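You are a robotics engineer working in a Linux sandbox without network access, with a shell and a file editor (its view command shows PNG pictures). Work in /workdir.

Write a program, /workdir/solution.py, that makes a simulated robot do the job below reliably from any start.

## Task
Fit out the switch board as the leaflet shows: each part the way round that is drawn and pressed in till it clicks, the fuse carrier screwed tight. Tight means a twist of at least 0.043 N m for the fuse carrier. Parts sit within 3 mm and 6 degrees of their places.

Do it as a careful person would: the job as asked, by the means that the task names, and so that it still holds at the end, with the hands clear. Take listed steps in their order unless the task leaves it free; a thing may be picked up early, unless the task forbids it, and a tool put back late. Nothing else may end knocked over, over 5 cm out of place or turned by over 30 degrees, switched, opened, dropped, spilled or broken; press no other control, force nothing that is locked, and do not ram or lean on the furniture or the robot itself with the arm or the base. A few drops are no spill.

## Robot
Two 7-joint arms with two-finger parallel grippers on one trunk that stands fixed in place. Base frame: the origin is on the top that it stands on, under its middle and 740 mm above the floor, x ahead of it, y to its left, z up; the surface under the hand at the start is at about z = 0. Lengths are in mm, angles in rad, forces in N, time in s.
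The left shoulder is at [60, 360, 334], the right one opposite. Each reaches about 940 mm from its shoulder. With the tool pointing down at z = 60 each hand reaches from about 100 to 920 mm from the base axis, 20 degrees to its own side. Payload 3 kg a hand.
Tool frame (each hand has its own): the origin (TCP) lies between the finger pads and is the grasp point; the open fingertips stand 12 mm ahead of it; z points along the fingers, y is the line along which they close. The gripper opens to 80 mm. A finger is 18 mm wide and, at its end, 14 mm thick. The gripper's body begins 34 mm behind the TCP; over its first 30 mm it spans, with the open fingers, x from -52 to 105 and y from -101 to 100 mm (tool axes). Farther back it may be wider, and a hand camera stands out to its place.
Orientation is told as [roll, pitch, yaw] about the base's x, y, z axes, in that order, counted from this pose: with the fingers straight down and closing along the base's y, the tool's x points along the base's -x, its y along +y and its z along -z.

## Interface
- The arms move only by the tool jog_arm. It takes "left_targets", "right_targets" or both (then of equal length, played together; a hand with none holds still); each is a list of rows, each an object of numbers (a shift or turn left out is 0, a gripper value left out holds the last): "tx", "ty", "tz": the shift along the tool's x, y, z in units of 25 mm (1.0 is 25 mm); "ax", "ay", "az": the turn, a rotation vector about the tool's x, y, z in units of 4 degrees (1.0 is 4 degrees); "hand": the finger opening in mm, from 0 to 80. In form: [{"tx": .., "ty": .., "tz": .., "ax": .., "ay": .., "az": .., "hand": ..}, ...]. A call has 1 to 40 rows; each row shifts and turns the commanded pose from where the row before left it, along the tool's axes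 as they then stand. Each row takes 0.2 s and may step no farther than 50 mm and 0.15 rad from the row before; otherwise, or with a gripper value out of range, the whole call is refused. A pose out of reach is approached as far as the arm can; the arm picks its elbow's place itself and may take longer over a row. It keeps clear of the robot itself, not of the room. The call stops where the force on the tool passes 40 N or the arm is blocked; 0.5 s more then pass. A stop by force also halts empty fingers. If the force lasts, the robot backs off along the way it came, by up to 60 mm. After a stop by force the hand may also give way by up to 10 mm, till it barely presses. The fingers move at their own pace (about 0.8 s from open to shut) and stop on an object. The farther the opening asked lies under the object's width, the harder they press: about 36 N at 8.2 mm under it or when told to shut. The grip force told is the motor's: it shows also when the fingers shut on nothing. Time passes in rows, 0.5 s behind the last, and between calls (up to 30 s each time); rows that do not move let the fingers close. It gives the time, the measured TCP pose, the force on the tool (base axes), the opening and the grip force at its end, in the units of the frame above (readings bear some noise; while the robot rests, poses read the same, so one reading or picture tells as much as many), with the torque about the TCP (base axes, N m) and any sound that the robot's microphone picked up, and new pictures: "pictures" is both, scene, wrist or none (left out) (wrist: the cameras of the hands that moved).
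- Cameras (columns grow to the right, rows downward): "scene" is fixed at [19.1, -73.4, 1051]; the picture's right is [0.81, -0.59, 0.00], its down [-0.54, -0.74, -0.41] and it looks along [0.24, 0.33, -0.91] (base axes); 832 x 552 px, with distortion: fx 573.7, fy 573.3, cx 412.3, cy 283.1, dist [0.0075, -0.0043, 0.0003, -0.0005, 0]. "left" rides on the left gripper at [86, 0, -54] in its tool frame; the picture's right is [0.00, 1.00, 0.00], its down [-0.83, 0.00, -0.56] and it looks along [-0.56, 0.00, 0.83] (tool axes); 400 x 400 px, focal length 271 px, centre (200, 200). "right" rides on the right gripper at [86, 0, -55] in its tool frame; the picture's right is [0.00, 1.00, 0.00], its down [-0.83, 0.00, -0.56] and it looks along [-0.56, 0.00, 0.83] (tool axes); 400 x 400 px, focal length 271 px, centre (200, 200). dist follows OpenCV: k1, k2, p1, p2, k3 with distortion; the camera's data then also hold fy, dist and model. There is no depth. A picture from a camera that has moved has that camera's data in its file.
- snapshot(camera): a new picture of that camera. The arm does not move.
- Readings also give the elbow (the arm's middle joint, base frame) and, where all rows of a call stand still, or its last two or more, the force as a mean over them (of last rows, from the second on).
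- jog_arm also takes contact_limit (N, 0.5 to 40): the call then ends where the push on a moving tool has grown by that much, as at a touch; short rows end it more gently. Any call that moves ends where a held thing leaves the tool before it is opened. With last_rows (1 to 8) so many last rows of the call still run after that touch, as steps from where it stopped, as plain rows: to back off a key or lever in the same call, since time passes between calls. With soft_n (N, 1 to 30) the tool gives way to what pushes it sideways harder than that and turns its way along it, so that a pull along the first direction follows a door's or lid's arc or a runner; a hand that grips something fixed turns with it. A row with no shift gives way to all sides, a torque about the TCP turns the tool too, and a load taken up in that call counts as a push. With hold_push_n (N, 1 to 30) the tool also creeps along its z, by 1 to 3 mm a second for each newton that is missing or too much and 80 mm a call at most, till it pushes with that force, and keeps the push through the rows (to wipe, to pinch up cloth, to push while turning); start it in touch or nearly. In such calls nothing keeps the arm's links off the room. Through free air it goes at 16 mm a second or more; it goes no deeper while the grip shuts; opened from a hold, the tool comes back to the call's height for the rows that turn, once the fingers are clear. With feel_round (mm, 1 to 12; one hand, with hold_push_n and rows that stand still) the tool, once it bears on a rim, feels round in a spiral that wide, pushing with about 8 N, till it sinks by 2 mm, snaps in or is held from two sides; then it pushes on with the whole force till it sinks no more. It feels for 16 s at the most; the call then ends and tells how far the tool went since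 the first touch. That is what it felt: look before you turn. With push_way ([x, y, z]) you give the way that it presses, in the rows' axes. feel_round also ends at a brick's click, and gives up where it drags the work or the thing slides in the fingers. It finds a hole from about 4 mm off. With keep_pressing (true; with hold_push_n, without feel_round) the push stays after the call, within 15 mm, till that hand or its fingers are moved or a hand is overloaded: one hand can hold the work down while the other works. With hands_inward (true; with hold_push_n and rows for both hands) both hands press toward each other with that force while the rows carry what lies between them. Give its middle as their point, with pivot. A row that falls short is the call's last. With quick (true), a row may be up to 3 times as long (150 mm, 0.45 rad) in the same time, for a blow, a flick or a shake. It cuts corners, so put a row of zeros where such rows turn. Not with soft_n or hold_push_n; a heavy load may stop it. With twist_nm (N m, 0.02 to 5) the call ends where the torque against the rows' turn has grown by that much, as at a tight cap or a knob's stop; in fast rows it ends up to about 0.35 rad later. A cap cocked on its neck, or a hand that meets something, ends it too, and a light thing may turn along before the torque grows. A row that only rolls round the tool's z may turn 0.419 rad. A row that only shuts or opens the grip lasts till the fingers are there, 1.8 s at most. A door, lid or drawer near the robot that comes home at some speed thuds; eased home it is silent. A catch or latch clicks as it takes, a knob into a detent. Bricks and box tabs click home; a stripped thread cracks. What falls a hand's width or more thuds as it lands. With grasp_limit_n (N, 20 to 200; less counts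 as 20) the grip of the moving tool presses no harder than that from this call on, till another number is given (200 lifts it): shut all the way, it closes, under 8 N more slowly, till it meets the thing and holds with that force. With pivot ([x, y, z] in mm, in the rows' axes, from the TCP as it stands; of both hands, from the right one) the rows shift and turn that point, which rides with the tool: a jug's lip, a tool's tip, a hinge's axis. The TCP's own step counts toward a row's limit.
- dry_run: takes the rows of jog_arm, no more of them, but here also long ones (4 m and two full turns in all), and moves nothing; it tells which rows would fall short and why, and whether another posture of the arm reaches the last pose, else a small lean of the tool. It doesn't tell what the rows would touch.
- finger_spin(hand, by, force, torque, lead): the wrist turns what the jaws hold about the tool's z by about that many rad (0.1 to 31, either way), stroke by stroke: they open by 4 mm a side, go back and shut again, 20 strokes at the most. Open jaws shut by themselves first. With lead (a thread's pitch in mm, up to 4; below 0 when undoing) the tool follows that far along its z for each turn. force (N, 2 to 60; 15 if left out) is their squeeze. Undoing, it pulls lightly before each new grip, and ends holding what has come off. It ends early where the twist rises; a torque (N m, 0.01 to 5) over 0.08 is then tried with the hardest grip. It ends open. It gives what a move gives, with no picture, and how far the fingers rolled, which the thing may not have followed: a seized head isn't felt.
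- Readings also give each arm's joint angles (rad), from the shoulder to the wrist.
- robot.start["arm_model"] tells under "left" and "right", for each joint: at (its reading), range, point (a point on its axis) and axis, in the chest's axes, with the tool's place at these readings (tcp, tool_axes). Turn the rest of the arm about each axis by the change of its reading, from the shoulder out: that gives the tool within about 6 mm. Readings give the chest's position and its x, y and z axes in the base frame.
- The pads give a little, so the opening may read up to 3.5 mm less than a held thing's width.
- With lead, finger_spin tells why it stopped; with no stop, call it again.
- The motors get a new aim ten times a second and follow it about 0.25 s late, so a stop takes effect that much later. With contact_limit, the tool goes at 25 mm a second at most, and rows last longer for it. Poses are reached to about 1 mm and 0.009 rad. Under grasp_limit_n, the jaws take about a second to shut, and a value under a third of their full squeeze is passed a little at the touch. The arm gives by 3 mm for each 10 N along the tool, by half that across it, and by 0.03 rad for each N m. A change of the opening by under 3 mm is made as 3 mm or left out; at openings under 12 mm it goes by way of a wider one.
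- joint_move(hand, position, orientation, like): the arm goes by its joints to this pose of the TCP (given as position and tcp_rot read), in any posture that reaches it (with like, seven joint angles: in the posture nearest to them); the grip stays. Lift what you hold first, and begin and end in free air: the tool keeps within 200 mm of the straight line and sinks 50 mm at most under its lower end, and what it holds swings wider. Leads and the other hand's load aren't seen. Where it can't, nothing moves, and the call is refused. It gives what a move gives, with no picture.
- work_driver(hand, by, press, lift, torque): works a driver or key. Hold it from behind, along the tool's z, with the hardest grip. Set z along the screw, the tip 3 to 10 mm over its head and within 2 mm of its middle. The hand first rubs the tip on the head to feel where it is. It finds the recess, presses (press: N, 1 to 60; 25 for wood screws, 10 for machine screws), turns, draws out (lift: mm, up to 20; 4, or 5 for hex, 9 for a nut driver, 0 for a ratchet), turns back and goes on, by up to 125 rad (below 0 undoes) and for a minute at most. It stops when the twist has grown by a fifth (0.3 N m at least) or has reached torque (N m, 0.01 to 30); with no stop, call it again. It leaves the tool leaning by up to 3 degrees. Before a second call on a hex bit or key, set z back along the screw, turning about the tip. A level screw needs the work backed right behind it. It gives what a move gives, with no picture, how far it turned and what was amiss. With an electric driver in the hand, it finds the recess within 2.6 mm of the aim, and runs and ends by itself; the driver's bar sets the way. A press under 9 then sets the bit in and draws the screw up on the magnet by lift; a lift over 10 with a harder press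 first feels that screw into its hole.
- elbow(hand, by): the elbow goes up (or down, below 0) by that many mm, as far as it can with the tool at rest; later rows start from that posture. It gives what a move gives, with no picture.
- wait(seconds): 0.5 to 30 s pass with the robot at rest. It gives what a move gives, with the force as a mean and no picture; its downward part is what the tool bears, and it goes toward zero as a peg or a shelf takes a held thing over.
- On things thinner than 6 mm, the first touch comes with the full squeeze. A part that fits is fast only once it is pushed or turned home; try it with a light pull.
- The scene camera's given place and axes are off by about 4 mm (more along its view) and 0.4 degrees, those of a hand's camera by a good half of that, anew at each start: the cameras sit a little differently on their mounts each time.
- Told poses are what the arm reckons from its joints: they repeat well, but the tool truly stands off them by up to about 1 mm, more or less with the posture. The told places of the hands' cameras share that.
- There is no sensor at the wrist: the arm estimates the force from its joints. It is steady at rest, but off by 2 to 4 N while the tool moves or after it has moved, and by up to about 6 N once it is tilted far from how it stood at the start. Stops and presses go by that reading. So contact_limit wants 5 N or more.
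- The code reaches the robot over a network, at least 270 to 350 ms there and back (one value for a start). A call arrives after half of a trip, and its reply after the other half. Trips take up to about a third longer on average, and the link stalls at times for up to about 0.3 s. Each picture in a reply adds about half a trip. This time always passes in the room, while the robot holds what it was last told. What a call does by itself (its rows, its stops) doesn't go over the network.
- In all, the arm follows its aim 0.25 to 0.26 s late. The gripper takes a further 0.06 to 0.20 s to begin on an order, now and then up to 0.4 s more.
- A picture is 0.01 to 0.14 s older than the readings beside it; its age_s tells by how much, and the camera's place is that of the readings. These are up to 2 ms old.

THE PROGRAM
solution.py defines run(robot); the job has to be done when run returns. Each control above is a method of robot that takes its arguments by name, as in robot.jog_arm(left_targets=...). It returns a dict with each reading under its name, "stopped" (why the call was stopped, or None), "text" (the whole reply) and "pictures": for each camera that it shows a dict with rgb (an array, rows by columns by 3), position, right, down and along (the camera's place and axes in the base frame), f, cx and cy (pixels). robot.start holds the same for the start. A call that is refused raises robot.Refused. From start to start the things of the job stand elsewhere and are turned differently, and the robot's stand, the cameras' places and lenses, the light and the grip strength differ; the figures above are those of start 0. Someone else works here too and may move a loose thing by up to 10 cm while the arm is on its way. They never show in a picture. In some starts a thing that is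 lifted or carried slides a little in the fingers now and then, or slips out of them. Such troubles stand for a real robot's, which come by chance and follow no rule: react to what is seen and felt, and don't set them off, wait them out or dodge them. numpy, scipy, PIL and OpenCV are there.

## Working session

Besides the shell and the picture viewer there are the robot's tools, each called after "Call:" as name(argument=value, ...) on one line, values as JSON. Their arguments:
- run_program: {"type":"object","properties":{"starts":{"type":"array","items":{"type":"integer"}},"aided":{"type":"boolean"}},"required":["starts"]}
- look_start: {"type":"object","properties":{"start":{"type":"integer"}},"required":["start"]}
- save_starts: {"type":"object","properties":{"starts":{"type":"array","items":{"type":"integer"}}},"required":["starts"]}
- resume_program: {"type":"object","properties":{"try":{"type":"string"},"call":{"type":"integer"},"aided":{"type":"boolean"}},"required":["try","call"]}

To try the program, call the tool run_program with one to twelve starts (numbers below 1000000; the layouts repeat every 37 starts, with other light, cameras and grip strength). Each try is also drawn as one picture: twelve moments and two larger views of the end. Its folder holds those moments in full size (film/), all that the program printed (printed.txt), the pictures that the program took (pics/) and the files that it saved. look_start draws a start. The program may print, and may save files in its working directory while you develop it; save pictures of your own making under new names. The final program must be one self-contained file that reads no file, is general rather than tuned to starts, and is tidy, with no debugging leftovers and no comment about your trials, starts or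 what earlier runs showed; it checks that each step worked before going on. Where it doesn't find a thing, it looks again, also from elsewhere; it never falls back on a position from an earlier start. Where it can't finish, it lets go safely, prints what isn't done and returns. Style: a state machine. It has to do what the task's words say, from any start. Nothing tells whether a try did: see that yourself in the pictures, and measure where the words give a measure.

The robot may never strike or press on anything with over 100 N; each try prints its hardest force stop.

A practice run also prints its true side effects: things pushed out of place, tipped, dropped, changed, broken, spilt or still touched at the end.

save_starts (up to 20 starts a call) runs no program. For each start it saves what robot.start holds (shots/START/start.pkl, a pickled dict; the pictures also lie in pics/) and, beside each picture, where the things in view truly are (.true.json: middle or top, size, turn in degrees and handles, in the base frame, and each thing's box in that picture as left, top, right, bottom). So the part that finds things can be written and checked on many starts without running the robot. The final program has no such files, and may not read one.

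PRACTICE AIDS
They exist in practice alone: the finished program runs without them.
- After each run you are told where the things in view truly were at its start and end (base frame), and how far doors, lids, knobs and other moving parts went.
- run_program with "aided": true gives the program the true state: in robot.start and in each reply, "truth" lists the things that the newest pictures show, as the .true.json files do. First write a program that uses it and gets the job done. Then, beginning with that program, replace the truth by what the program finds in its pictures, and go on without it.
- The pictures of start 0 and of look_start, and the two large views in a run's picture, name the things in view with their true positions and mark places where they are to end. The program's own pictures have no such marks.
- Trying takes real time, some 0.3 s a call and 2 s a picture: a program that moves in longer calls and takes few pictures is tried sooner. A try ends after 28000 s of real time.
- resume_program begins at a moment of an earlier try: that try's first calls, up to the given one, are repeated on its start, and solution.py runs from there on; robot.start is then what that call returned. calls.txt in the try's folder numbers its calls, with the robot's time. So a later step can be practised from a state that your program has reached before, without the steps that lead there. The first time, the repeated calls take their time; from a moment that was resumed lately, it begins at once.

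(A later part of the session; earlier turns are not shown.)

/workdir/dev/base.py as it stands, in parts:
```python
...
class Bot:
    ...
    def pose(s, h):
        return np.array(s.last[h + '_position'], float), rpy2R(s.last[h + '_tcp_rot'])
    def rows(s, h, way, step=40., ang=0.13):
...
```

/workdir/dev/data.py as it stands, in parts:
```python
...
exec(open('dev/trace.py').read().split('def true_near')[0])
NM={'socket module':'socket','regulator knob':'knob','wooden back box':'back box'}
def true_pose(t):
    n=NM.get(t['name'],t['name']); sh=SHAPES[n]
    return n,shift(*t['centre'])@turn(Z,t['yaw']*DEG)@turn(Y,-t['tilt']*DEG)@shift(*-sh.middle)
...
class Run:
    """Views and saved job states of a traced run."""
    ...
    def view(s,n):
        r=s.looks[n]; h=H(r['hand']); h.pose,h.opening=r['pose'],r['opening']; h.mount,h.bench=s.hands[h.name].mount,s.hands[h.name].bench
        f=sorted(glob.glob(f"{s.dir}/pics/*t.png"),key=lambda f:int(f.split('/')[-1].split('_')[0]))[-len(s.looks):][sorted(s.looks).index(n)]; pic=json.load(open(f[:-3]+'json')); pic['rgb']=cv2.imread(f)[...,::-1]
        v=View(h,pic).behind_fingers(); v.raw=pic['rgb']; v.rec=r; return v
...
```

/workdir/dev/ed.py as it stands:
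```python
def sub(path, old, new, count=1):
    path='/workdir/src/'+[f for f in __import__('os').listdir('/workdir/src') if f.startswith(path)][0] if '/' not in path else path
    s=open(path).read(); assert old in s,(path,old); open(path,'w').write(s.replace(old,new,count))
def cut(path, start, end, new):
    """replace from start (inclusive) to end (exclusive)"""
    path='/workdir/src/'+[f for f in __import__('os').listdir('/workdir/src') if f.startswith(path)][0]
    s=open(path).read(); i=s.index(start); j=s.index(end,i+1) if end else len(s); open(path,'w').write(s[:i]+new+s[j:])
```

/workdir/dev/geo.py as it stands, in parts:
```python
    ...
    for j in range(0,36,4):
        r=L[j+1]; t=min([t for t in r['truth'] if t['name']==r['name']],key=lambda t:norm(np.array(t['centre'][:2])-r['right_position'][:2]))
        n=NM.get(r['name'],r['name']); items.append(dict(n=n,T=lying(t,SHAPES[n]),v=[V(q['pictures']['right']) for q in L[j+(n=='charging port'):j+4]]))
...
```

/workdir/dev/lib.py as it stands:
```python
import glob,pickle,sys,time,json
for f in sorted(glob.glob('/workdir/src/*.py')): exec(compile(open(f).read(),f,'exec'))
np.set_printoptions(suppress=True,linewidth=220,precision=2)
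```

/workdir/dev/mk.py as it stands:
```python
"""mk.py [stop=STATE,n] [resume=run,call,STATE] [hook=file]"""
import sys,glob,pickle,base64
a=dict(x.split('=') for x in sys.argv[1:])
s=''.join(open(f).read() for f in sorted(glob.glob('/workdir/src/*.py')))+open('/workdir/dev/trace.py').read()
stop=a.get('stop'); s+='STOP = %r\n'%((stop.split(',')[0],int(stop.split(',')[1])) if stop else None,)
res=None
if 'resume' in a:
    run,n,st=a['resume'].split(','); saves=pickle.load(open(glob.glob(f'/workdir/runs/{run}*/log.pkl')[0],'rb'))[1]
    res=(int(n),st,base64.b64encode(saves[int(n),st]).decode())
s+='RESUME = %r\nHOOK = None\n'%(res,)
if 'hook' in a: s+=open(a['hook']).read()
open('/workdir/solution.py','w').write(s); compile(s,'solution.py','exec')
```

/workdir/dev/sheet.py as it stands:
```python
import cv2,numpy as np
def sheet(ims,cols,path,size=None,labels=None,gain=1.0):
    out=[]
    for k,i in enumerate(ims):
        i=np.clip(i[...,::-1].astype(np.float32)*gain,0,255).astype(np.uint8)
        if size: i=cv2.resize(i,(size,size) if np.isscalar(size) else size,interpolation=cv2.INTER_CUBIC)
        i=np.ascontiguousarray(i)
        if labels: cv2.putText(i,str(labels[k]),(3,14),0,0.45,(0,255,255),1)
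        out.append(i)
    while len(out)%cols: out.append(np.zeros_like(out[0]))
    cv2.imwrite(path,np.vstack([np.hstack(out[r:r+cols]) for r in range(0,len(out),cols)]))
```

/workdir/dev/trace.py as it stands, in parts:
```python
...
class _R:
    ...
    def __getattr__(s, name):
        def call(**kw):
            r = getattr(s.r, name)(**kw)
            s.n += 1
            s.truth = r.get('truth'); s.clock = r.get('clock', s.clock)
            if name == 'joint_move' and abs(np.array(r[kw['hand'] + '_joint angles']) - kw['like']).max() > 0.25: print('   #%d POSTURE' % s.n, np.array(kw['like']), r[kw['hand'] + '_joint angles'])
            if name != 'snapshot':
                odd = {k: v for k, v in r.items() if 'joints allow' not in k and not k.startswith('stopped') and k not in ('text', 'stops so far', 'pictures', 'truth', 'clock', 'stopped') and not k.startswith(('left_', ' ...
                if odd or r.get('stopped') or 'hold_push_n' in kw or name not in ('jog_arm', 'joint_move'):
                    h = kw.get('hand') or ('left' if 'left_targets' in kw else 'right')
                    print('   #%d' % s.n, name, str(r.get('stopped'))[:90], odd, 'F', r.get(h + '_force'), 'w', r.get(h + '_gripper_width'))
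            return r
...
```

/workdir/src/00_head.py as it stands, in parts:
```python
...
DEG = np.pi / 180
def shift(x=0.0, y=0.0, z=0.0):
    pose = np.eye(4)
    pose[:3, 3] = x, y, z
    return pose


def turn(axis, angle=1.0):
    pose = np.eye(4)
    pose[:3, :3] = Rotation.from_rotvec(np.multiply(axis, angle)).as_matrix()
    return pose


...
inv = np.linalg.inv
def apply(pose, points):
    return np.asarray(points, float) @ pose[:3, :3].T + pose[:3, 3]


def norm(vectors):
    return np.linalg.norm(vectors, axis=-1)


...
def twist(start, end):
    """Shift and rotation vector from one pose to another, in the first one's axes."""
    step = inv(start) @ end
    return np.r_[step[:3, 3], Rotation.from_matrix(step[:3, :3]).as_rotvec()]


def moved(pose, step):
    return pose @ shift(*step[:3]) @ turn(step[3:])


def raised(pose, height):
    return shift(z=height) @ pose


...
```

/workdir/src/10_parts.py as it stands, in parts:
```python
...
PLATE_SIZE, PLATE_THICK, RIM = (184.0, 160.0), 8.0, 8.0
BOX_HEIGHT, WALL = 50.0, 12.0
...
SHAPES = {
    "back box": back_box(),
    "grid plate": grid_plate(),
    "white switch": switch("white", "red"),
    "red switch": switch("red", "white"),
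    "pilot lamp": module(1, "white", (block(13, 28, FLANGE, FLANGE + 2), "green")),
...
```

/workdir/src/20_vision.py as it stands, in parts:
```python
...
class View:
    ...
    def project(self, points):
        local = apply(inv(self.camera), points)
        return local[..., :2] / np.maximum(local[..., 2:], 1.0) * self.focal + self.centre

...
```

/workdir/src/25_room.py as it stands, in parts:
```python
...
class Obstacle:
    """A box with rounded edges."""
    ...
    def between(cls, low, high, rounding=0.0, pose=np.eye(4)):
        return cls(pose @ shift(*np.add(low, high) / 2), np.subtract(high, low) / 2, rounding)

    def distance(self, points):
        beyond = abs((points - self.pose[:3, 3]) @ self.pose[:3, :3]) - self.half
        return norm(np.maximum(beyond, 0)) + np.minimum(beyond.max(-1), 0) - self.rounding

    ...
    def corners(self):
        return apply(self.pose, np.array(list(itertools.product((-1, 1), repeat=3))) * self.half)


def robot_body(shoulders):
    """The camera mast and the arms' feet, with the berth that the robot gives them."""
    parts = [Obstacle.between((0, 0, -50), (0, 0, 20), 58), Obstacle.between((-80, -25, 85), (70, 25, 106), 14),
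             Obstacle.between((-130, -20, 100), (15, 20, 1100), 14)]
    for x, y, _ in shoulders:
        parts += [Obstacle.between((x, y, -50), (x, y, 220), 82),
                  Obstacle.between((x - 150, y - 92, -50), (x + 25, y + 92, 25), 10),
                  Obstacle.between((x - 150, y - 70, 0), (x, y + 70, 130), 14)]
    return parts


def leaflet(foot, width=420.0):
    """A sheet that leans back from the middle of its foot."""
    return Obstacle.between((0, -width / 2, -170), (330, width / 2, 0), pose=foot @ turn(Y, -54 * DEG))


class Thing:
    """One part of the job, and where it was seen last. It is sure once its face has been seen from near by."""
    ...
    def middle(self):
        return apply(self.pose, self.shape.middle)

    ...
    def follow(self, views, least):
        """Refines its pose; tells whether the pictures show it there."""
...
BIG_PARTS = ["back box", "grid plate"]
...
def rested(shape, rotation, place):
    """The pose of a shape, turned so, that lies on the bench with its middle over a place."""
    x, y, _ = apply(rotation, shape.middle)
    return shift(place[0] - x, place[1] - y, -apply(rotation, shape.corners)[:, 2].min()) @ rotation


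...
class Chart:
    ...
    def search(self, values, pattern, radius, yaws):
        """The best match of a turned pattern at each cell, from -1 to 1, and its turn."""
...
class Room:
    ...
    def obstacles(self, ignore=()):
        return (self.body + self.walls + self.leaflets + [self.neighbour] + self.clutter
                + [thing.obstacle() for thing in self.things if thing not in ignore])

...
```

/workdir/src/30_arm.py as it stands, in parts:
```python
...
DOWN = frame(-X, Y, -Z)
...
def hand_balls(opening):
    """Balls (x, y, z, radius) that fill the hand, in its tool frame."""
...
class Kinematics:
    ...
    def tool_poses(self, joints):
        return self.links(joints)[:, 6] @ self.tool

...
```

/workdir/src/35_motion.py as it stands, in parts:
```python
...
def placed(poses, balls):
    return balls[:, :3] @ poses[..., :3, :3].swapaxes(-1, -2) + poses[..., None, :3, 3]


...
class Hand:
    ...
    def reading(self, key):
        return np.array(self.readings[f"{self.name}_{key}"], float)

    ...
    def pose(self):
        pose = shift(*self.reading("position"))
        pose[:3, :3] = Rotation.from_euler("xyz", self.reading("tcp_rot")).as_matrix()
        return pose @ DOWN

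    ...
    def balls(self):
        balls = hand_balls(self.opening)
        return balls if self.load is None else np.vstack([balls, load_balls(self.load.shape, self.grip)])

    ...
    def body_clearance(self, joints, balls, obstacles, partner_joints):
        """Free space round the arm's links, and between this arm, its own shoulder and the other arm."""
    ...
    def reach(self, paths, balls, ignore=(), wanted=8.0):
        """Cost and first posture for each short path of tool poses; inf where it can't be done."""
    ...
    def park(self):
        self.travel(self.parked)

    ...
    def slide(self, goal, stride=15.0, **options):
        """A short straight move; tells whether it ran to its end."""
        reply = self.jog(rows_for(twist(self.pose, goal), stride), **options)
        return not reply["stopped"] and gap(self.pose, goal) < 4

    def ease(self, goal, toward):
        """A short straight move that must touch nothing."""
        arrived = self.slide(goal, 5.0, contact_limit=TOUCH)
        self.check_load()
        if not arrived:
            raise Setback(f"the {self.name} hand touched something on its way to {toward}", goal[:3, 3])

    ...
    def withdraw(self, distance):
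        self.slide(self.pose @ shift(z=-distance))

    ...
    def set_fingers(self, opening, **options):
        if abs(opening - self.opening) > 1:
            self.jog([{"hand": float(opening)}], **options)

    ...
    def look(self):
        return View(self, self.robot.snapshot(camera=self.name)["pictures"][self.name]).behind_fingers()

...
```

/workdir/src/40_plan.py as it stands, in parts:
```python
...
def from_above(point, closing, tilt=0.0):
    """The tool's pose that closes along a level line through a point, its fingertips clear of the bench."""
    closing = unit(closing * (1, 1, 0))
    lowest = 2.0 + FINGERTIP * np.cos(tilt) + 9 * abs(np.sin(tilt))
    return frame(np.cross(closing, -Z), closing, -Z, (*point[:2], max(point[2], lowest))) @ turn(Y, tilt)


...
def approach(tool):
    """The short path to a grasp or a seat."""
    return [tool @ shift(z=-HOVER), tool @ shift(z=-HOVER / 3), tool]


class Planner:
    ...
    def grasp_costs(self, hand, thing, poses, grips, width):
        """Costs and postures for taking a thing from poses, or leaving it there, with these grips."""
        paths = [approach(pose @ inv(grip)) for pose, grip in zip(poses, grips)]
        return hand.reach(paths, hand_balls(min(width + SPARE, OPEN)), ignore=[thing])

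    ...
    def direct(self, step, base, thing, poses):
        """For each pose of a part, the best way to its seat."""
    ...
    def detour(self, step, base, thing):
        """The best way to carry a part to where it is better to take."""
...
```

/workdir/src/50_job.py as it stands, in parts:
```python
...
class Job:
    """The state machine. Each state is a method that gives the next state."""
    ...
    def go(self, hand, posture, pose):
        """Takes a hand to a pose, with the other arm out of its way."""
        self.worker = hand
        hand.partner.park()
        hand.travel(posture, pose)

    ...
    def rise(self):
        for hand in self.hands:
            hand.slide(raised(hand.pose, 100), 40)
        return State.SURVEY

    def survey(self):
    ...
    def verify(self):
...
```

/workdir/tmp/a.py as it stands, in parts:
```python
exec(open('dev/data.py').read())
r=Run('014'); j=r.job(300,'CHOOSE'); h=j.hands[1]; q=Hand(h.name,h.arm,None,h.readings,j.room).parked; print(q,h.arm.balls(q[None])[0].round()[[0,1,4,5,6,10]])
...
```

```bash
cd /workdir; cat > dev/lay.py <<'E'
exec(open('dev/data.py').read())
class Fake:
    Refused=RuntimeError
    def __init__(s,start): s.start=start
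def layout(s):
    T={}
    for f in glob.glob(f'shots/{s}/pics/*.true.json'):
        d=json.load(open(f)); d=d if isinstance(d,list) else d.get('things',d)
        for t in d: T[(t['name'],tuple(round(x) for x in t['centre']))]=t
    job=Job(Fake(pickle.load(open(f'shots/{s}/start.pkl','rb')))); room=job.room; room.leaflets=[]
    for t in T.values():
        t.setdefault('tilt',0)
        if NM.get(t['name'],t['name']) in SHAPES and abs(t['centre'][2])<30:
            n,p=true_pose(t); room.things.append(Thing(n,rested(SHAPES[n],p,t['centre'])))
        elif abs(t['centre'][2]-133)<3: room.leaflets.append(leaflet(shift(*t['centre'][:2])@turn(Z,(t['yaw']+90)*DEG)@shift(-97)))
    ys=[t.middle[1]+(110 if t.kind in BIG_PARTS else 45) for t in room.things]
    room.edge=max(max(ys),545); room.neighbour=Obstacle.between((0,room.edge+85,0),(725,2000,115))
    job.base=next(t for t in room.things if t.kind=='back box')
    for h in job.hands: put(h,h.parked)
    return job
def put(h,q):
    P=h.arm.tool_poses(q[None])[0]; h.readings[h.name+'_joint angles']=q; h.readings[h.name+'_position']=P[:3,3]; h.readings[h.name+'_tcp_rot']=Rotation.from_matrix((P@DOWN)[:3,:3]).as_euler('xyz')
E
cat > dev/plan1.py <<'E'
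exec(open('dev/lay.py').read())
for s in map(int,sys.argv[1:]):
    job=layout(s); room=job.room; P=job.planner; out=[]; t0=time.time()
    while job.steps:
        step=job.step; parts=[t for t in room.things if t.kind==step.kind]
        if parts:
            way=min(P.direct(step,job.base.pose,t,[t.pose])[0] for t in parts); d=way.cost
            if d>6: way=min(way,*[P.detour(step,job.base.pose,t) for t in parts])
            th=way.thing or parts[0]; room.things.remove(th)
            if d>6: out.append('%s%s %.1f/%.1f'%(step.kind,th.middle[:2].round().astype(int).tolist(),d,way.cost))
        job.seat=step.seats[0]; job.verify()
    print(s,'box',job.base.pose[:2,3].round(),'; '.join(out),'%.0fs'%(time.time()-t0),flush=True)
E
(python3 dev/plan1.py $(seq 0 2 24) > tmp/p0.txt &  python3 dev/plan1.py $(seq 1 2 23) > tmp/p1.txt; wait); sort -n tmp/p0.txt tmp/p1.txt
```

```text
0 box [312. 211.] fan regulator[458, 170] inf/1.4; red switch[108, -40] inf/inf; pilot lamp[94, 231] inf/5.0; fuse carrier[233, 427] inf/5.2 5s
1 box [412. 217.] socket[339, 51] inf/1.4; red switch[480, -49] inf/1.5; charging port[112, 27] inf/4.0; fuse carrier[219, 250] inf/4.2 7s
2 box [364. 129.] white switch[103, -126] inf/2.6; white switch[77, 59] inf/inf; fan regulator[491, 65] inf/1.6; socket[421, -59] inf/1.4; red switch[269, -15] inf/2.5; fuse carrier[255, 285] inf/1.8 8s
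3 box [365. 120.] white switch[209, 83] inf/1.7; fan regulator[411, -42] inf/1.6; red switch[307, -36] inf/1.8; charging port[501, 215] inf/2.3; fuse carrier[280, 253] inf/2.1; knob[192, 341] inf/2.3 9s
4 box [345. 261.] white switch[111, 57] inf/inf; red switch[179, 281] inf/inf; fuse holder[179, 343] inf/inf; fuse carrier[284, 417] inf/inf; knob[169, 473] inf/4.0 7s
5 box [357. 441.] white switch[152, 77] inf/2.4; socket[571, 83] inf/3.2; red switch[198, 297] inf/4.6; pilot lamp[324, 299] inf/5.1; charging port[206, 363] inf/inf; fuse carrier[185, 584] inf/10.9; knob[204, 463] inf/inf 8s
6 box [413. 530.] white switch[276, 679] 8.7/2.3; white switch[499, 402] inf/3.1; fan regulator[202, 272] inf/2.4; red switch[261, 420] inf/3.3; fuse holder[166, 567] 10.3/3.4; charging port[199, 496] 10.6/3.5; fuse carrier[156, 692] 8.8/2.1; knob[274, 555] inf/3.5 10s
7 box [308.  80.] white switch[217, -75] inf/2.2; white switch[164, -272] inf/2.2; white switch[85, 92] inf/2.8; socket[443, 57] inf/3.2; red switch[101, -12] inf/inf; fuse carrier[305, 223] inf/2.0 8s
8 box [358. 112.] socket[494, 156] inf/1.7; red switch[129, -34] inf/2.1; fuse holder[284, -41] inf/2.1 6s
9 box [415. 456.] white switch[187, 432] inf/5.0; white switch[232, 373] inf/inf; charging port[113, 234] inf/2.2 5s
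10 box [420. 131.] white switch[363, -30] inf/1.5; white switch[262, 57] inf/1.6; white switch[489, -21] inf/inf; fuse carrier[200, 254] inf/1.7 8s
11 box [284.  92.] white switch[117, -29] inf/inf; fan regulator[474, -287] inf/1.4; red switch[455, 84] inf/2.0; fuse holder[67, -189] inf/3.1; fuse carrier[85, 37] inf/inf; knob[65, 208] inf/2.3 8s
12 box [348.  87.] white switch[245, -56] inf/1.5; white switch[183, 94] inf/2.5; pilot lamp[126, -12] inf/3.6; fuse carrier[474, 154] inf/inf 7s
13 box [357. 197.] white switch[172, 253] inf/1.9; white switch[100, -6] inf/inf; fan regulator[486, 229] inf/1.7; fuse holder[487, 152] inf/2.1; fuse carrier[206, 139] inf/inf; knob[141, 512] inf/3.1 8s
14 box [287.  70.] white switch[448, -217] inf/1.6; white switch[221, -76] inf/2.3; white switch[439, 78] inf/2.3; white switch[305, -64] inf/2.4; fuse carrier[224, 193] inf/inf 10s
15 box [240. 342.] grid plate[392, 567] inf/31.8; white switch[137, 80] inf/2.5; socket[484, 287] inf/31.2; red switch[415, 84] 8.2/8.2; pilot lamp[253, 196] inf/10.1; fuse holder[414, 216] inf/31.2; charging port[182, 201] inf/10.0 8s
16 box [378. 323.] white switch[229, 317] inf/3.7; white switch[61, 100] inf/5.1; fuse holder[505, 256] inf/2.4 5s
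17 box [358. 230.] white switch[170, -47] inf/1.8; white switch[115, 50] inf/2.7; socket[493, 303] inf/1.7; red switch[483, 130] inf/2.5; charging port[195, 189] inf/2.1; fuse carrier[210, 288] inf/inf 8s
18 box [354. 451.] white switch[466, 309] inf/3.0; white switch[479, 383] inf/3.3; fuse carrier[186, 612] 9.8/9.8 6s
19 box [358. 430.] white switch[487, 482] 9.3/2.5; white switch[213, 530] inf/4.0; socket[288, 265] inf/3.1; fuse holder[179, 417] inf/inf 7s
20 box [358. 130.] white switch[230, 291] inf/2.3; white switch[484, 120] inf/inf; fan regulator[603, -175] inf/1.4; red switch[218, 67] inf/2.7; fuse holder[70, 64] inf/inf; fuse carrier[493, 190] inf/inf; knob[184, 388] inf/2.7 9s
21 box [382. 201.] white switch[365, 12] inf/1.5; white switch[263, -20] inf/1.8; charging port[245, 255] inf/1.6 6s
22 box [278. 101.] white switch[519, -104] inf/1.8; white switch[199, -218] inf/2.1 6s
23 box [366.  88.] white switch[331, -51] inf/inf; red switch[110, 32] inf/3.5; fuse holder[226, 132] inf/1.4; charging port[107, -119] inf/1.8 6s
24 box [358. 124.] white switch[210, 209] inf/1.5; fuse carrier[492, 160] inf/inf 4s
```

```bash
cd /workdir; cat > dev/plan2.py <<'E'
exec(open('dev/lay.py').read())
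def rich(th,deltas,tilts,rolls,lifts,offs):
    kind,pose,shape=th.kind,th.pose,th.shape; out=[]
    mid=apply(pose,(0,0,7.5)) if kind=='fuse carrier' else th.middle
    base=np.arctan2(*(pose[:2,2] if abs(pose[2,2])<.5 else pose[:2,0])[::-1])
    for k in range(4):
        for d in deltas:
            c=turn(Z,base+k*np.pi/2+d*DEG)[:3,0]; pts=apply(pose,shape.corners)@c; w=np.ptp(pts)
            m=mid+c*((pts.max()+pts.min())/2-mid@c)
            for t,r,l,o in itertools.product(tilts,rolls,lifts,offs):
                T=from_above(m*(1,1,0)+o*np.cross(c,Z),c,t*DEG); T=shift(z=l+(w/2+20)*abs(np.sin(r*DEG)))@T@turn(X,r*DEG)
                out.append((round(w/4)*4+2,T,(k,d,t,r,l,o)))
    return out
def feas(job,th,G):
    res=[]
    for h in job.hands:
        for w,g in itertools.groupby(sorted(G,key=lambda g:g[0]),key=lambda g:g[0]):
            g=list(g); c,_=h.reach([approach(T) for _,T,_ in g],hand_balls(min(w+10,80)),ignore=[th])
            res+=[(round(cc,1),h.name[0],x[2]) for cc,x in zip(c,g) if np.isfinite(cc)]
    return sorted(res)
TL=(0,-8,8,-16,16,-24,24,-32,32,-42,-52,-62,42,52)
for s in map(int,sys.argv[1:]):
    job=layout(s); room=job.room; P=job.planner; base0=copy.copy(job.base); t0=time.time(); all0=[t for t in room.things if t is not job.base and t.kind!='grid plate']
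    while job.steps:
        step=job.step; parts=[t for t in room.things if t.kind==step.kind]
        if parts:
            way=min(P.direct(step,job.base.pose,t,[t.pose])[0] for t in parts); d=way.cost
            if d>6: way=min(way,*[P.detour(step,job.base.pose,t) for t in parts])
            th=way.thing or parts[0]
            if not np.isfinite(way.cost):
                line='%d %s%s'%(s,step.kind,th.middle[:2].round().astype(int).tolist())
                L=(0,4) if th.kind=='fuse carrier' else (0,9)
                for name,G in (('sq',rich(th,(0,),TL,(0,),L,(0,-7,7))),('yaw',rich(th,(-30,-15,15,30,45),TL,(0,),L,(0,)))):
                    for when in ('now','early'):
                        keep=room.things
                        if when=='early': room.things=[base0]+[t for t in keep if t is not job.base]
                        r=feas(job,th,G); room.things=keep
                        line+=' | %s %s n=%d %s'%(name,when,len(r),'%.1f%s%s'%(r[0][0],r[0][1],str(r[0][2]).replace(' ','')) if r else '')
                        if len(r)>3: break
                    if len(r)>3: break
                print(line,flush=True)
            room.things.remove(th)
        job.seat=step.seats[0]; job.verify()
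E
(python3 dev/plan2.py $(seq 0 2 24) > tmp/p0.txt &  python3 dev/plan2.py $(seq 1 2 23) > tmp/p1.txt; wait); sort -n tmp/p0.txt tmp/p1.txt
```

```text
0 red switch[108, -40] | sq now n=21 0.4l(3,0,52,0,0,7)
2 white switch[77, 59] | sq now n=30 0.6l(3,0,52,0,9,7)
4 fuse carrier[284, 417] | sq now n=56 0.4l(0,0,52,0,0,7)
4 fuse holder[179, 343] | sq now n=0  | sq early n=0  | yaw now n=4 4.3r(2,30,-16,0,0,0)
4 red switch[179, 281] | sq now n=0  | sq early n=29 0.9r(1,0,-8,0,9,7)
4 white switch[111, 57] | sq now n=6 1.8r(1,0,-16,0,9,-7)
5 charging port[206, 363] | sq now n=0  | sq early n=16 1.4r(0,0,-8,0,9,-7)
5 knob[204, 463] | sq now n=0  | sq early n=20 2.9l(0,0,24,0,9,7)
7 red switch[101, -12] | sq now n=0  | sq early n=4 1.7r(2,0,52,0,9,0)
9 white switch[232, 373] | sq now n=18 0.3r(0,0,24,0,9,0)
10 white switch[489, -21] | sq now n=0  | sq early n=64 0.3r(2,0,0,0,9,0)
11 fuse carrier[85, 37] | sq now n=0  | sq early n=0  | yaw now n=0  | yaw early n=0 
11 white switch[117, -29] | sq now n=0  | sq early n=8 1.8l(1,0,-24,0,9,-7)
12 fuse carrier[474, 154] | sq now n=6 1.7l(3,0,16,0,4,-7)
13 fuse carrier[206, 139] | sq now n=81 0.2r(0,0,8,0,0,-7)
13 white switch[100, -6] | sq now n=8 1.2r(1,0,52,0,9,7)
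14 fuse carrier[224, 193] | sq now n=70 0.7r(0,0,-16,0,0,-7)
17 fuse carrier[210, 288] | sq now n=18 0.6r(0,0,0,0,0,0)
19 fuse holder[179, 417] | sq now n=0  | sq early n=2 2.2l(1,0,42,0,9,0) | yaw now n=5 2.8r(0,45,32,0,9,0)
20 fuse carrier[493, 190] | sq now n=6 1.7l(1,0,16,0,4,-7)
20 fuse holder[70, 64] | sq now n=20 0.5l(2,0,52,0,9,7)
20 white switch[484, 120] | sq now n=0  | sq early n=80 0.1r(0,0,8,0,9,7)
23 white switch[331, -51] | sq now n=49 0.2l(2,0,42,0,9,7)
24 fuse carrier[492, 160] | sq now n=22 0.2l(1,0,24,0,4,-7)
```

```bash
cd /workdir
cat > dev/h1.py <<'E'
def HOOK(job,R):
    job.rise(); job.survey()
    L,Rt=sorted(job.hands,key=lambda h:-h.side)
    rec=[]
    def probe(h,A,B,tag):
        P=h.pose; rows=[]
        s=twist(P,A); rows.append(dict(zip(("tx","ty","tz","ax","ay","az"),np.r_[s[:3]/25,s[3:]/(4*DEG)].tolist())))
        s=twist(A,B)/38; rows+=[dict(zip(("tx","ty","tz"),(s[:3]/25).tolist()))]*38
        r=R.r.dry_run(**{h.name+'_targets':rows}); rec.append((h.name,A,B,tag,r['text'],{k:v for k,v in r.items() if k!='text'}))
    for h,target,outs,r0,r1 in ((Rt,(0,0),(-60,-30,0,25),190,50),(L,(0,0),(0,30,60),190,50),(Rt,(60,360),(-70,-35,0),240,90)):
        for out in outs:
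            d=turn(Z,out*DEG)[:3,0]
            for yaw,tilts in ((0,(0,-15,-30)),(180,(0,30,45,55)),(90,(0,)),(45,(0,-25)),(135,(45,)),(225,(45,))):
                for tilt in tilts:
                    def pose(r): return shift(*(np.r_[target,17]+r*d))@turn(Z,(out+yaw+180)*DEG)@DOWN@turn(Y,tilt*DEG)
                    A,B=pose(r0+60*(yaw%180>0)),pose(r1+60*(yaw%180>0)); H=raised(A,150)
                    c,q=h.reach([[H]],h.balls(),ignore=job.room.things)
                    if not np.isfinite(c[0]): continue
                    try: job.go(h,q[0],H)
                    except Setback as e: print(e); continue
                    probe(h,A,B,(target,out,yaw,tilt))
    pickle.dump(rec,open('dry.pkl','wb')); print(len(rec)); print(rec[0][4][:600])
    # box
    box=job.base; G=[]
    for k in range(4):
        half=(PLATE_SIZE[k%2]-WALL)/2
        for f in (0,np.pi): G.append(inv(turn(Z,k*np.pi/2)@shift(half,0,BOX_HEIGHT-8)@turn(Z,np.pi/2+f)@DOWN))
    best=min((c,i,h.name,q.tolist()) for h in job.hands for i,(c,q) in enumerate(zip(*job.planner.grasp_costs(h,box,[box.pose]*8,G,WALL+10))))
    print(best); h=[x for x in job.hands if x.name==best[2]][0]; g=G[best[1]]
    job.go(h,np.array(best[3]),approach(box.pose@inv(g))[0]); h.set_fingers(36); print(box.follow([h.look()],.4))
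    h.ease(box.pose@inv(g),'box'); h.set_fingers(0); print('w',h.opening,h.reading('force'))
    h.slide(raised(h.pose,25),5); print('F',h.reading('force'),h.reading('wrist_torque')); h.look()
    goal=raised(shift(75,0)@box.pose@turn(Z,0)@inv(g),25); h.slide(goal,5); h.slide(raised(h.pose,-27),3,contact_limit=8); h.set_fingers(36); h.withdraw(70); h.look(); h.park()
E
python3 dev/mk.py hook=dev/h1.py
```

```text
(no output)
```

Call:
run_program(starts=[15], aided=true)

```text
start 15: the program ran to its end; ended at 528 s after 286 calls; force stops 0; side effects: none; picture: runs/016_start15/film.png
truly, at the start (base frame, mm): wooden back box middle [240.0, 342.0, 25.0], turned -92.0 degrees; grid plate middle [392.0, 567.0, 8.0], turned -83.0 degrees; white switch middle [412.0, 400.0, 11.0], turned 51.0 degrees; white switch middle [137.0, 80.0, 11.0], turned -58.0 degrees; white switch middle [517.0, 52.0, 11.0], turned -177.0 degrees; white switch middle [285.0, 97.0, 11.0], turned 152.0 degrees; fan regulator middle [487.0, 187.0, 22.0], turned 33.0 degrees; socket module middle [484.0, 287.0, 16.0], turned 162.0 degrees; red switch middle [415.0, 84.0, 11.0], turned -18.0 degrees; pilot lamp middle [253.0, 196.0, 11.0], turned 33.0 degrees; fuse holder middle [414.0, 216.0, 16.0], turned -128.0 degrees; charging port middle [182.0, 201.0, 11.0], turned 13.0 degrees; regulator knob middle [513.0, 418.0, 8.0], turned -122.0 degrees; key chart middle [587.0, -310.0, 133.0], turned -90.0 degrees; leaflet middle [642.0, 330.0, 133.0], turned -90.0 degrees; fuse stand middle [263.0, 585.0, 12.0], turned -90.0 degrees
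truly, at the end (base frame, mm): wooden back box middle [313.0, 345.0, 35.0], turned -93.0 degrees; grid plate middle [392.0, 567.0, 8.0], turned -83.0 degrees; white switch middle [412.0, 400.0, 11.0], turned -131.0 degrees; white switch middle [137.0, 80.0, 11.0], turned -58.0 degrees; white switch middle [517.0, 52.0, 11.0], turned -177.0 degrees; white switch middle [285.0, 97.0, 11.0], turned 152.0 degrees; fan regulator middle [487.0, 187.0, 22.0], turned 33.0 degrees; socket module middle [484.0, 287.0, 16.0], turned 162.0 degrees; red switch middle [415.0, 84.0, 11.0], turned -18.0 degrees; pilot lamp middle [253.0, 196.0, 11.0], turned 33.0 degrees; fuse holder middle [414.0, 216.0, 16.0], turned -128.0 degrees; charging port middle [182.0, 201.0, 11.0], turned 13.0 degrees; regulator knob middle [513.0, 418.0, 8.0], turned -122.0 degrees; fuse stand middle [263.0, 585.0, 12.0], turned -90.0 degrees; key chart middle [587.0, -310.0, 133.0], turned -90.0 degrees; drive middle [382.0, 795.0, 58.0], turned -180.0 degrees
#0 0s RISE grid plate
#2 3s SURVEY grid plate
   things back box 239,340; grid plate 391,565; socket 483,286; fan regulator 486,186; fuse stand 262,583; pilot lamp 252,195; white switch 516,51; white switch 411,397; red switch 414,83; charging port 181,200; white switch 136,79; white switch 283,96; fuse holder 413,215; knob 512,416; fuse carrier 168,575 clutter 15
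the right arm has no free way
90
right hand would fall short: row 1, 2, 3, 4, 5, 6, 7, 8, 9, 10, 11, 12, 13, 14, 15, 16, 17, 18, 19, 20, 21, 22, 23, 24, 25, 26, 27, 28, 29, 30, 31, 32, 33, 34, 35, 36, 37, 38, 39 (row 1: the arm would meet the robot's body; short by 103.0 mm and 0.0 rad; no clear posture reaches the last pose from here; it does with the tool turned by [0.14, 0.489, 0.087] rad about the base axes)
(np.float64(0.13570571597919884), 6, 'right', [1.2200171046223875, 0.8653993035085765, 0.0024417346378879934, 1.3273391116083504, -0.0008545585025445668, 0.9496701082437764, -0.3039683653787737])
True
w 11.9 [ 0.6 -2.1  1.4]
F [ 0.1 -1.2 -4.1] [ 0.28 -0.35 -0.27]
   #191 jog_arm stopped in row 5 (right hand): the force on the tool changed by as much as was asked; the  {} F [1.2, -2.3, -5.6] w 11.9
END #196 528s fitted 0 cpu 25
```

```bash
cd /workdir; cat > tmp/a.py <<'E'
exec(open('dev/data.py').read())
import re
rec=pickle.load(open('runs/016_start15/dry.pkl','rb'))
body=robot_body([(60,360,0),(60,-360,0)]); balls=hand_balls(80)
for name,A,B,tag,text,_ in rec:
    m=re.search(r'fall short: row (\d+)',text); why=re.search(r'\(row \d+: ([^;]*);',text); sh=re.search(r'short by ([\d.]+)',text)
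    if not m: print(name[0],tag,'all'); continue
    k=int(m[1]); P=moved(A,twist(A,B)*(k-1)/38); c=placed(P,balls)
    D=np.array([o.distance(c)-balls[:,3] for o in body]); i,j=np.unravel_index(D.argmin(),D.shape)
    print(name[0],*tag[1:],'k',k,'r %.0f'%norm(P[:2,3]-tag[0]),'free %.0f'%D.min(),'ob',i,balls[j,:3].astype(int),why[1][-14:],sh[1],end=' | ' if rec.index((name,A,B,tag,text,_))%1 else '\n') if 0 else print(name[0],tag[0][1],*tag[1:],'k%d'%k,'r%.0f'%norm(P[:2,3]-tag[0]),'f%.0f'%D.min(),'o%d'%i,*balls[j,:3].astype(int),why[1][-6:],sh[1])
E
python3 tmp/a.py | paste - - | column -t -s $'\t'
```

```text
bash: column: command not found
```

```bash
cd /workdir; python3 tmp/a.py | paste -d'|' - -
```

```text
r 0 -60 0 -15 k1 r190 f27 o6 0 0 -190 s body 103.0|r 0 -30 0 0 k1 r190 f49 o1 -39 -7 -68 s body 57.0
r 0 -30 0 -15 k34 r68 f-36 o1 -39 -7 -68 s body 5.0|r 0 -30 0 -30 k39 r50 f-35 o1 -39 -7 -68 s body 6.0
r 0 -30 180 30 k33 r72 f-29 o2 88 0 -62 s body 3.0|r ((0, 0), -30, 180, 45) all
r ((0, 0), -30, 180, 55) all|r 0 -30 45 0 k25 r162 f11 o1 0 -80 -75 s body 4.0
r ((0, 0), -30, 45, -25) all|r ((0, 0), -30, 225, 45) all
r 0 0 0 0 k31 r79 f-37 o1 0 0 -75 s body 6.0|r 0 0 0 -15 k34 r68 f-37 o1 -39 -7 -68 s body 5.0
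r 0 0 0 -30 k39 r50 f-39 o1 -39 -7 -68 s body 6.0|r 0 0 180 0 k15 r138 f-31 o1 88 0 -62 s body 4.0
r 0 0 180 30 k33 r72 f-28 o1 88 0 -62 s body 4.0|r ((0, 0), 0, 180, 45) all
r ((0, 0), 0, 180, 55) all|r 0 0 90 0 k34 r128 f-45 o1 0 -80 -75 s body 6.0
r ((0, 0), 0, 45, 0) all|r ((0, 0), 0, 45, -25) all
r ((0, 0), 0, 135, 45) all|r ((0, 0), 0, 225, 45) all
r 0 25 0 0 k30 r83 f-35 o1 0 0 -75 s body 3.0|r 0 25 0 -15 k34 r68 f-37 o1 -39 7 -68 s body 6.0
r 0 25 0 -30 k39 r50 f-39 o1 -39 7 -68 s body 6.0|r 0 25 180 0 k15 r138 f-31 o1 88 0 -62 s body 5.0
r 0 25 180 30 k33 r72 f-28 o1 88 0 -62 s body 3.0|r ((0, 0), 25, 180, 45) all
r ((0, 0), 25, 180, 55) all|r 0 25 90 0 k33 r132 f-41 o1 0 -80 -75 s body 3.0
r ((0, 0), 25, 45, 0) all|r ((0, 0), 25, 45, -25) all
r ((0, 0), 25, 135, 45) all|r ((0, 0), 25, 225, 45) all
l 0 0 0 0 k30 r83 f-33 o1 0 0 -75 s body 4.0|l 0 0 0 -15 k34 r68 f-37 o1 -39 -7 -68 s body 6.0
l 0 0 0 -30 k39 r50 f-39 o1 -39 -7 -68 s body 6.0|l 0 0 180 0 k15 r138 f-31 o1 88 0 -62 s body 5.0
l 0 0 180 30 k34 r68 f-29 o2 88 0 -62 s body 6.0|l ((0, 0), 0, 180, 45) all
l ((0, 0), 0, 180, 55) all|l 0 0 90 0 k33 r132 f-45 o1 0 -80 -75 s body 5.0
l ((0, 0), 0, 45, 0) all|l ((0, 0), 0, 45, -25) all
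l ((0, 0), 0, 135, 45) all|l ((0, 0), 0, 225, 45) all
l 0 30 0 0 k9 r161 f20 o1 -39 7 -68 s body 6.0|l 0 30 0 -15 k34 r68 f-36 o1 -39 7 -68 s body 5.0
l 0 30 0 -30 k39 r50 f-35 o1 -39 7 -68 s body 5.0|l 0 30 180 0 k8 r164 f-23 o1 88 0 -62 s body 4.0
l 0 30 180 30 k33 r72 f-29 o2 88 0 -62 s body 4.0|l ((0, 0), 30, 180, 45) all
l ((0, 0), 30, 180, 55) all|l 0 30 90 0 k25 r162 f-22 o1 0 -80 -75 s body 3.0
l 0 30 45 0 k25 r162 f26 o1 0 0 -130 s body 3.0|l ((0, 0), 30, 45, -25) all
l ((0, 0), 30, 135, 45) all|l 0 30 225 45 k24 r165 f44 o1 88 0 -62 s body 4.0
l 0 60 0 -15 k1 r190 f27 o3 0 0 -190 s body 103.0|r 360 -70 0 0 k24 r149 f9 o3 0 0 -130 s body 6.0
r 360 -70 0 -15 k27 r137 f17 o3 -39 -7 -53 s body 5.0|r 360 -70 0 -30 k31 r122 f16 o4 -4 45 7 s body 4.0
r 360 -70 180 0 k9 r208 f15 o3 88 0 -62 s body 4.0|r 360 -70 180 30 k21 r161 f11 o3 88 0 -62 s body 3.0
r 360 -70 180 45 k28 r133 f10 o3 88 0 -62 s body 3.0|r 360 -70 180 55 k33 r114 f7 o4 4 -45 7 s body 5.0
r 360 -70 90 0 k27 r197 f11 o3 0 -80 -75 s body 6.0|r 360 -70 45 0 k33 r174 f24 o3 0 -80 -75 s body 5.0
r ((60, 360), -70, 45, -25) all|r ((60, 360), -70, 225, 45) all
r 360 -35 0 0 k24 r149 f9 o3 0 0 -130 s body 6.0|r 360 -35 0 -15 k27 r137 f17 o3 -39 7 -53 s body 5.0
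r 360 -35 0 -30 k31 r122 f18 o3 -39 -7 -53 s body 5.0|r 360 -35 180 0 k9 r208 f15 o3 88 0 -62 s body 4.0
r 360 -35 180 30 k22 r157 f7 o3 88 0 -62 s body 6.0|r 360 -35 180 45 k28 r133 f10 o3 88 0 -62 s body 4.0
r 360 -35 180 55 k33 r114 f9 o3 88 0 -62 s body 5.0|r 360 -35 90 0 k27 r197 f11 o3 0 -80 -75 s body 6.0
r 360 -35 45 0 k33 r174 f24 o3 0 -80 -75 s body 4.0|r ((60, 360), -35, 45, -25) all
r ((60, 360), -35, 135, 45) all|r ((60, 360), -35, 225, 45) all
r 360 0 0 0 k24 r149 f9 o3 0 0 -130 s body 3.0|r 360 0 0 -15 k28 r133 f13 o3 -39 -7 -53 er arm 7.0
r 360 0 0 -30 k32 r118 f14 o3 -39 -7 -53 s body 6.0|r 360 0 180 0 k10 r204 f11 o3 88 0 -62 s body 6.0
r 360 0 180 30 k22 r157 f7 o3 88 0 -62 s body 5.0|r 360 0 90 0 k27 r197 f11 o3 0 -80 -75 s body 4.0
r 360 0 45 0 k34 r170 f21 o3 0 -80 -75 s body 3.0|r ((60, 360), 0, 135, 45) all
```

```bash
cd /workdir; cat > tmp/a.py <<'E'
exec(open('dev/data.py').read())
ims=[]
for run in ('015','016'):
    R=Run(run)
    for n in sorted(R.looks):
        v=R.view(n); p=v.project(np.array([[30.,0,70]]))[0]
        if 60<p[0]<340 and 40<p[1]<280 and all(norm(v.eye-e)>90 for e,_ in ims):
            im=np.ascontiguousarray(np.uint8(255*(v.raw/255)**.7))
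            c=v.project(Obstacle.between((-80,-25,85),(70,25,106)).corners())
            for i,j in itertools.combinations(range(8),2):
                if bin(i^j).count('1')==1: cv2.line(im,tuple(c[i].astype(int).tolist()),tuple(c[j].astype(int).tolist()),(255,0,255),1)
            ims.append((v.eye,im))
print([e.round() for e,_ in ims]); sheet([i for _,i in ims[:6]],3,'tmp/a.png')
E
python3 tmp/a.py
```

```text
[array([248.,  38., 197.]), array([ 33., -85., 246.]), array([ 185., -180.,  198.]), array([  18., -193.,  245.])]
```

View /workdir/tmp/a.png

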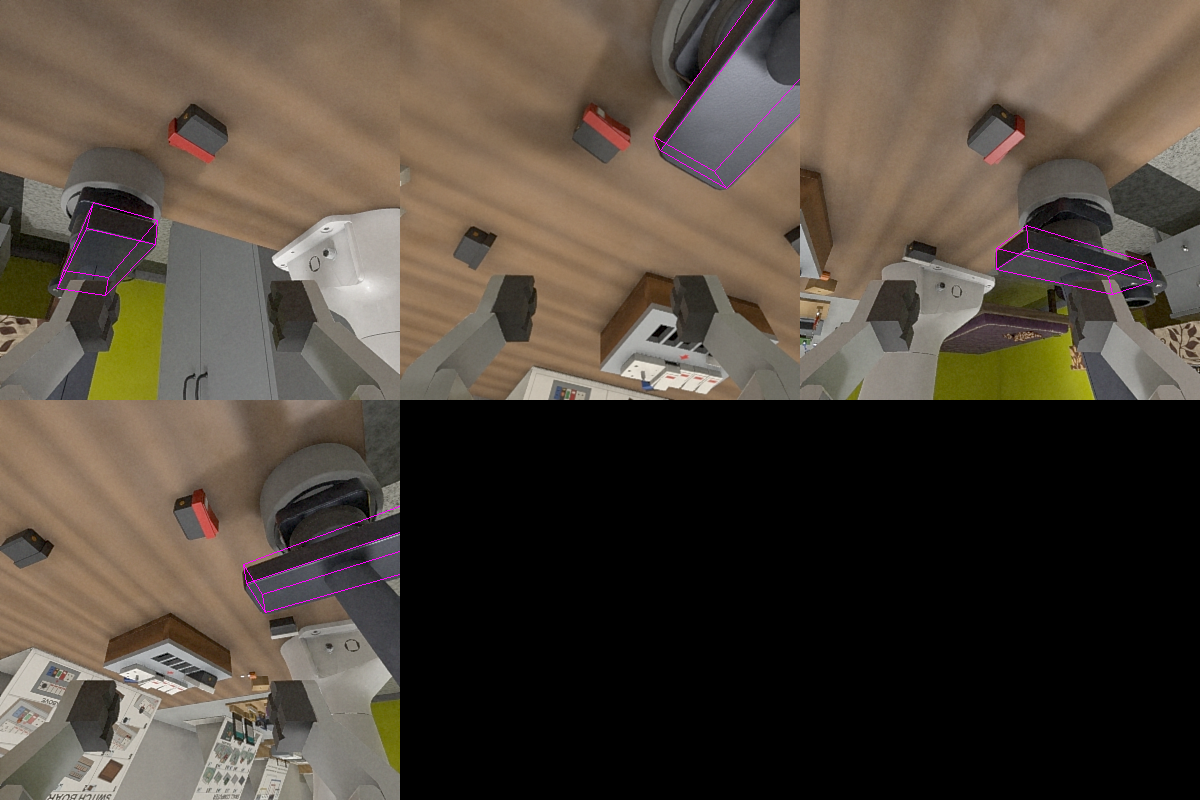

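```bash
cd /workdir; python3 - <<'E'
exec(open('dev/ed.py').read())
cut('25','def robot_body','def leaflet','''def robot_body(shoulders):
    """The camera mast and the arms' feet, with the berth that the robot gives them."""
    parts = [Obstacle.between((0, 0, -50), (0, 0, 20), 52), Obstacle.between((-80, -25, 85), (70, 25, 106), 2),
             Obstacle.between((-130, -20, 100), (15, 20, 1100), 14)]
    for x, y, _ in shoulders:
        parts += [Obstacle.between((x, y, -50), (x, y, 220), 101),
                  Obstacle.between((x - 150, y - 92, -50), (x + 25, y + 92, 22), 4),
                  Obstacle.between((x - 150, y - 70, 0), (x, y + 70, 130), 14)]
    return parts


''')
E
cat > tmp/a.py <<'E'
exec(open('dev/lay.py').read())
import re
rec=pickle.load(open('runs/016_start15/dry.pkl','rb')); job=layout(15); job.room.things=[]; HH={h.name:h for h in job.hands}
o=[]
for name,A,B,tag,text,_ in rec:
    m=re.search(r'fall short: row (\d+)',text); k=int(m[1]) if m else 40
    h=HH[name]; Ps=[moved(A,twist(A,B)*j/38) for j in range(39)]
    keep=job.room.body; job.room.body=keep[2:]
    c,q=h.reach([[P] for P in Ps],hand_balls(80)); job.room.body=keep
    mine=np.argmax(~np.isfinite(c))+1 if (~np.isfinite(c)).any() else 40
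    if k<40 or mine<40: o.append('%s%d %d %d %d: %d/%d'%(name[0],tag[0][1],*tag[1:],k,mine))
print(' | '.join(o))
E
python3 tmp/a.py
```

```text
r0 -60 0 -15: 1/33 | r0 -30 0 0: 1/27 | r0 -30 0 -15: 34/34 | r0 -30 0 -30: 39/39 | r0 -30 180 30: 33/25 | r0 -30 180 45: 40/32 | r0 -30 180 55: 40/37 | r0 -30 45 0: 25/40 | r0 0 0 0: 31/29 | r0 0 0 -15: 34/36 | r0 0 0 -30: 39/40 | r0 0 180 0: 15/17 | r0 0 180 30: 33/27 | r0 0 180 45: 40/34 | r0 0 180 55: 40/39 | r0 0 90 0: 34/33 | r0 25 0 0: 30/28 | r0 25 0 -15: 34/34 | r0 25 0 -30: 39/39 | r0 25 180 0: 15/16 | r0 25 180 30: 33/25 | r0 25 180 45: 40/33 | r0 25 180 55: 40/38 | r0 25 90 0: 33/32 | l0 0 0 0: 30/29 | l0 0 0 -15: 34/36 | l0 0 0 -30: 39/40 | l0 0 180 0: 15/17 | l0 0 180 30: 34/27 | l0 0 180 45: 40/34 | l0 0 180 55: 40/39 | l0 0 90 0: 33/33 | l0 30 0 0: 9/27 | l0 30 0 -15: 34/34 | l0 30 0 -30: 39/39 | l0 30 180 0: 8/15 | l0 30 180 30: 33/25 | l0 30 180 45: 40/32 | l0 30 180 55: 40/37 | l0 30 90 0: 25/32 | l0 30 45 0: 25/40 | l0 30 225 45: 24/40 | l0 60 0 -15: 1/33 | r360 -70 0 0: 24/22 | r360 -70 0 -15: 27/27 | r360 -70 0 -30: 31/31 | r360 -70 180 0: 9/9 | r360 -70 180 30: 21/19 | r360 -70 180 45: 28/26 | r360 -70 180 55: 33/31 | r360 -70 90 0: 27/26 | r360 -70 45 0: 33/35 | r360 -35 0 0: 24/22 | r360 -35 0 -15: 27/27 | r360 -35 0 -30: 31/31 | r360 -35 180 0: 9/9 | r360 -35 180 30: 22/19 | r360 -35 180 45: 28/26 | r360 -35 180 55: 33/31 | r360 -35 90 0: 27/26 | r360 -35 45 0: 33/35 | r360 0 0 0: 24/3 | r360 0 0 -15: 28/27 | r360 0 0 -30: 32/1 | r360 0 180 0: 10/3 | r360 0 180 30: 22/1 | r360 0 90 0: 27/26 | r360 0 45 0: 34/18
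```

```bash
cd /workdir; cat > tmp/a.py <<'E'
exec(open('dev/lay.py').read())
import re
rec=pickle.load(open('runs/016_start15/dry.pkl','rb')); job=layout(15); job.room.things=[]; HH={h.name:h for h in job.hands}
print(job.hands[0].arm.low,job.hands[0].arm.high)
for name,A,B,tag,text,_ in rec:
    m=re.search(r'fall short: row (\d+)',text); k=int(m[1]) if m else 40
    if tag[0][1]==0 and k in (1,8,9,24,25):
        h=HH[name]; c,q=h.reach([[raised(A,150)]],h.balls()); P=moved(A,twist(A,B)*(k-1)/38)
        for T in (raised(A,100),raised(A,50),A,P): q2=h.arm.follow(q,T[None]); q=q2 if np.isfinite(q2).all() else q
        links=h.arm.balls(q)[0]; D=norm(links[:5,None]-links[7:])-h.arm.ball_radius[:5,None]-h.arm.ball_radius[7:]
        print(name,tag[1:],k,q[0],np.isfinite(q2).all(),h.body_clearance(q,hand_balls(80),job.room.obstacles(),h.partner.parked),D.min().round())
E
python3 tmp/a.py
```

```text
[-2.86 -1.73 -2.86  0.1  -2.86 -0.58 -3.65] [2.86 1.73 2.86 3.04 2.86 3.12 2.08]
right (-60, 0, -15) 1 [ 1.1  -0.15 -0.35  3.05 -2.26 -0.26  0.95] False [20.07] -0.0
right (-30, 0, 0) 1 [ 2.85 -0.67 -2.12  2.82 -1.69  0.57 -0.29] True [38.17] 27.0
right (-30, 45, 0) 25 [-0.47 -0.6   2.19  2.81  1.65  0.48 -3.25] True [-55.37] 62.0
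left (30, 0, 0) 9 [-0.4  -0.65  2.14  2.81  1.67  0.54 -2.45] True [11.41] 32.0
left (30, 180, 0) 8 [-0.41 -0.66  2.14  2.81  1.67  0.54  0.67] True [13.43] 31.0
left (30, 90, 0) 25 [-0.47 -0.6   2.19  2.81  1.65  0.48 -0.89] True [11.28] 34.0
left (30, 45, 0) 25 [-0.47 -0.6   2.19  2.81  1.65  0.48 -1.68] True [11.27] 34.0
left (30, 225, 45) 24 [-0.79  1.28  0.74  2.75 -2.83  0.27 -2.45] True [55.28] 63.0
left (60, 0, -15) 1 [ 1.1  -0.15 -0.35  3.05 -2.26 -0.26  0.95] False [44.85] 53.0
```

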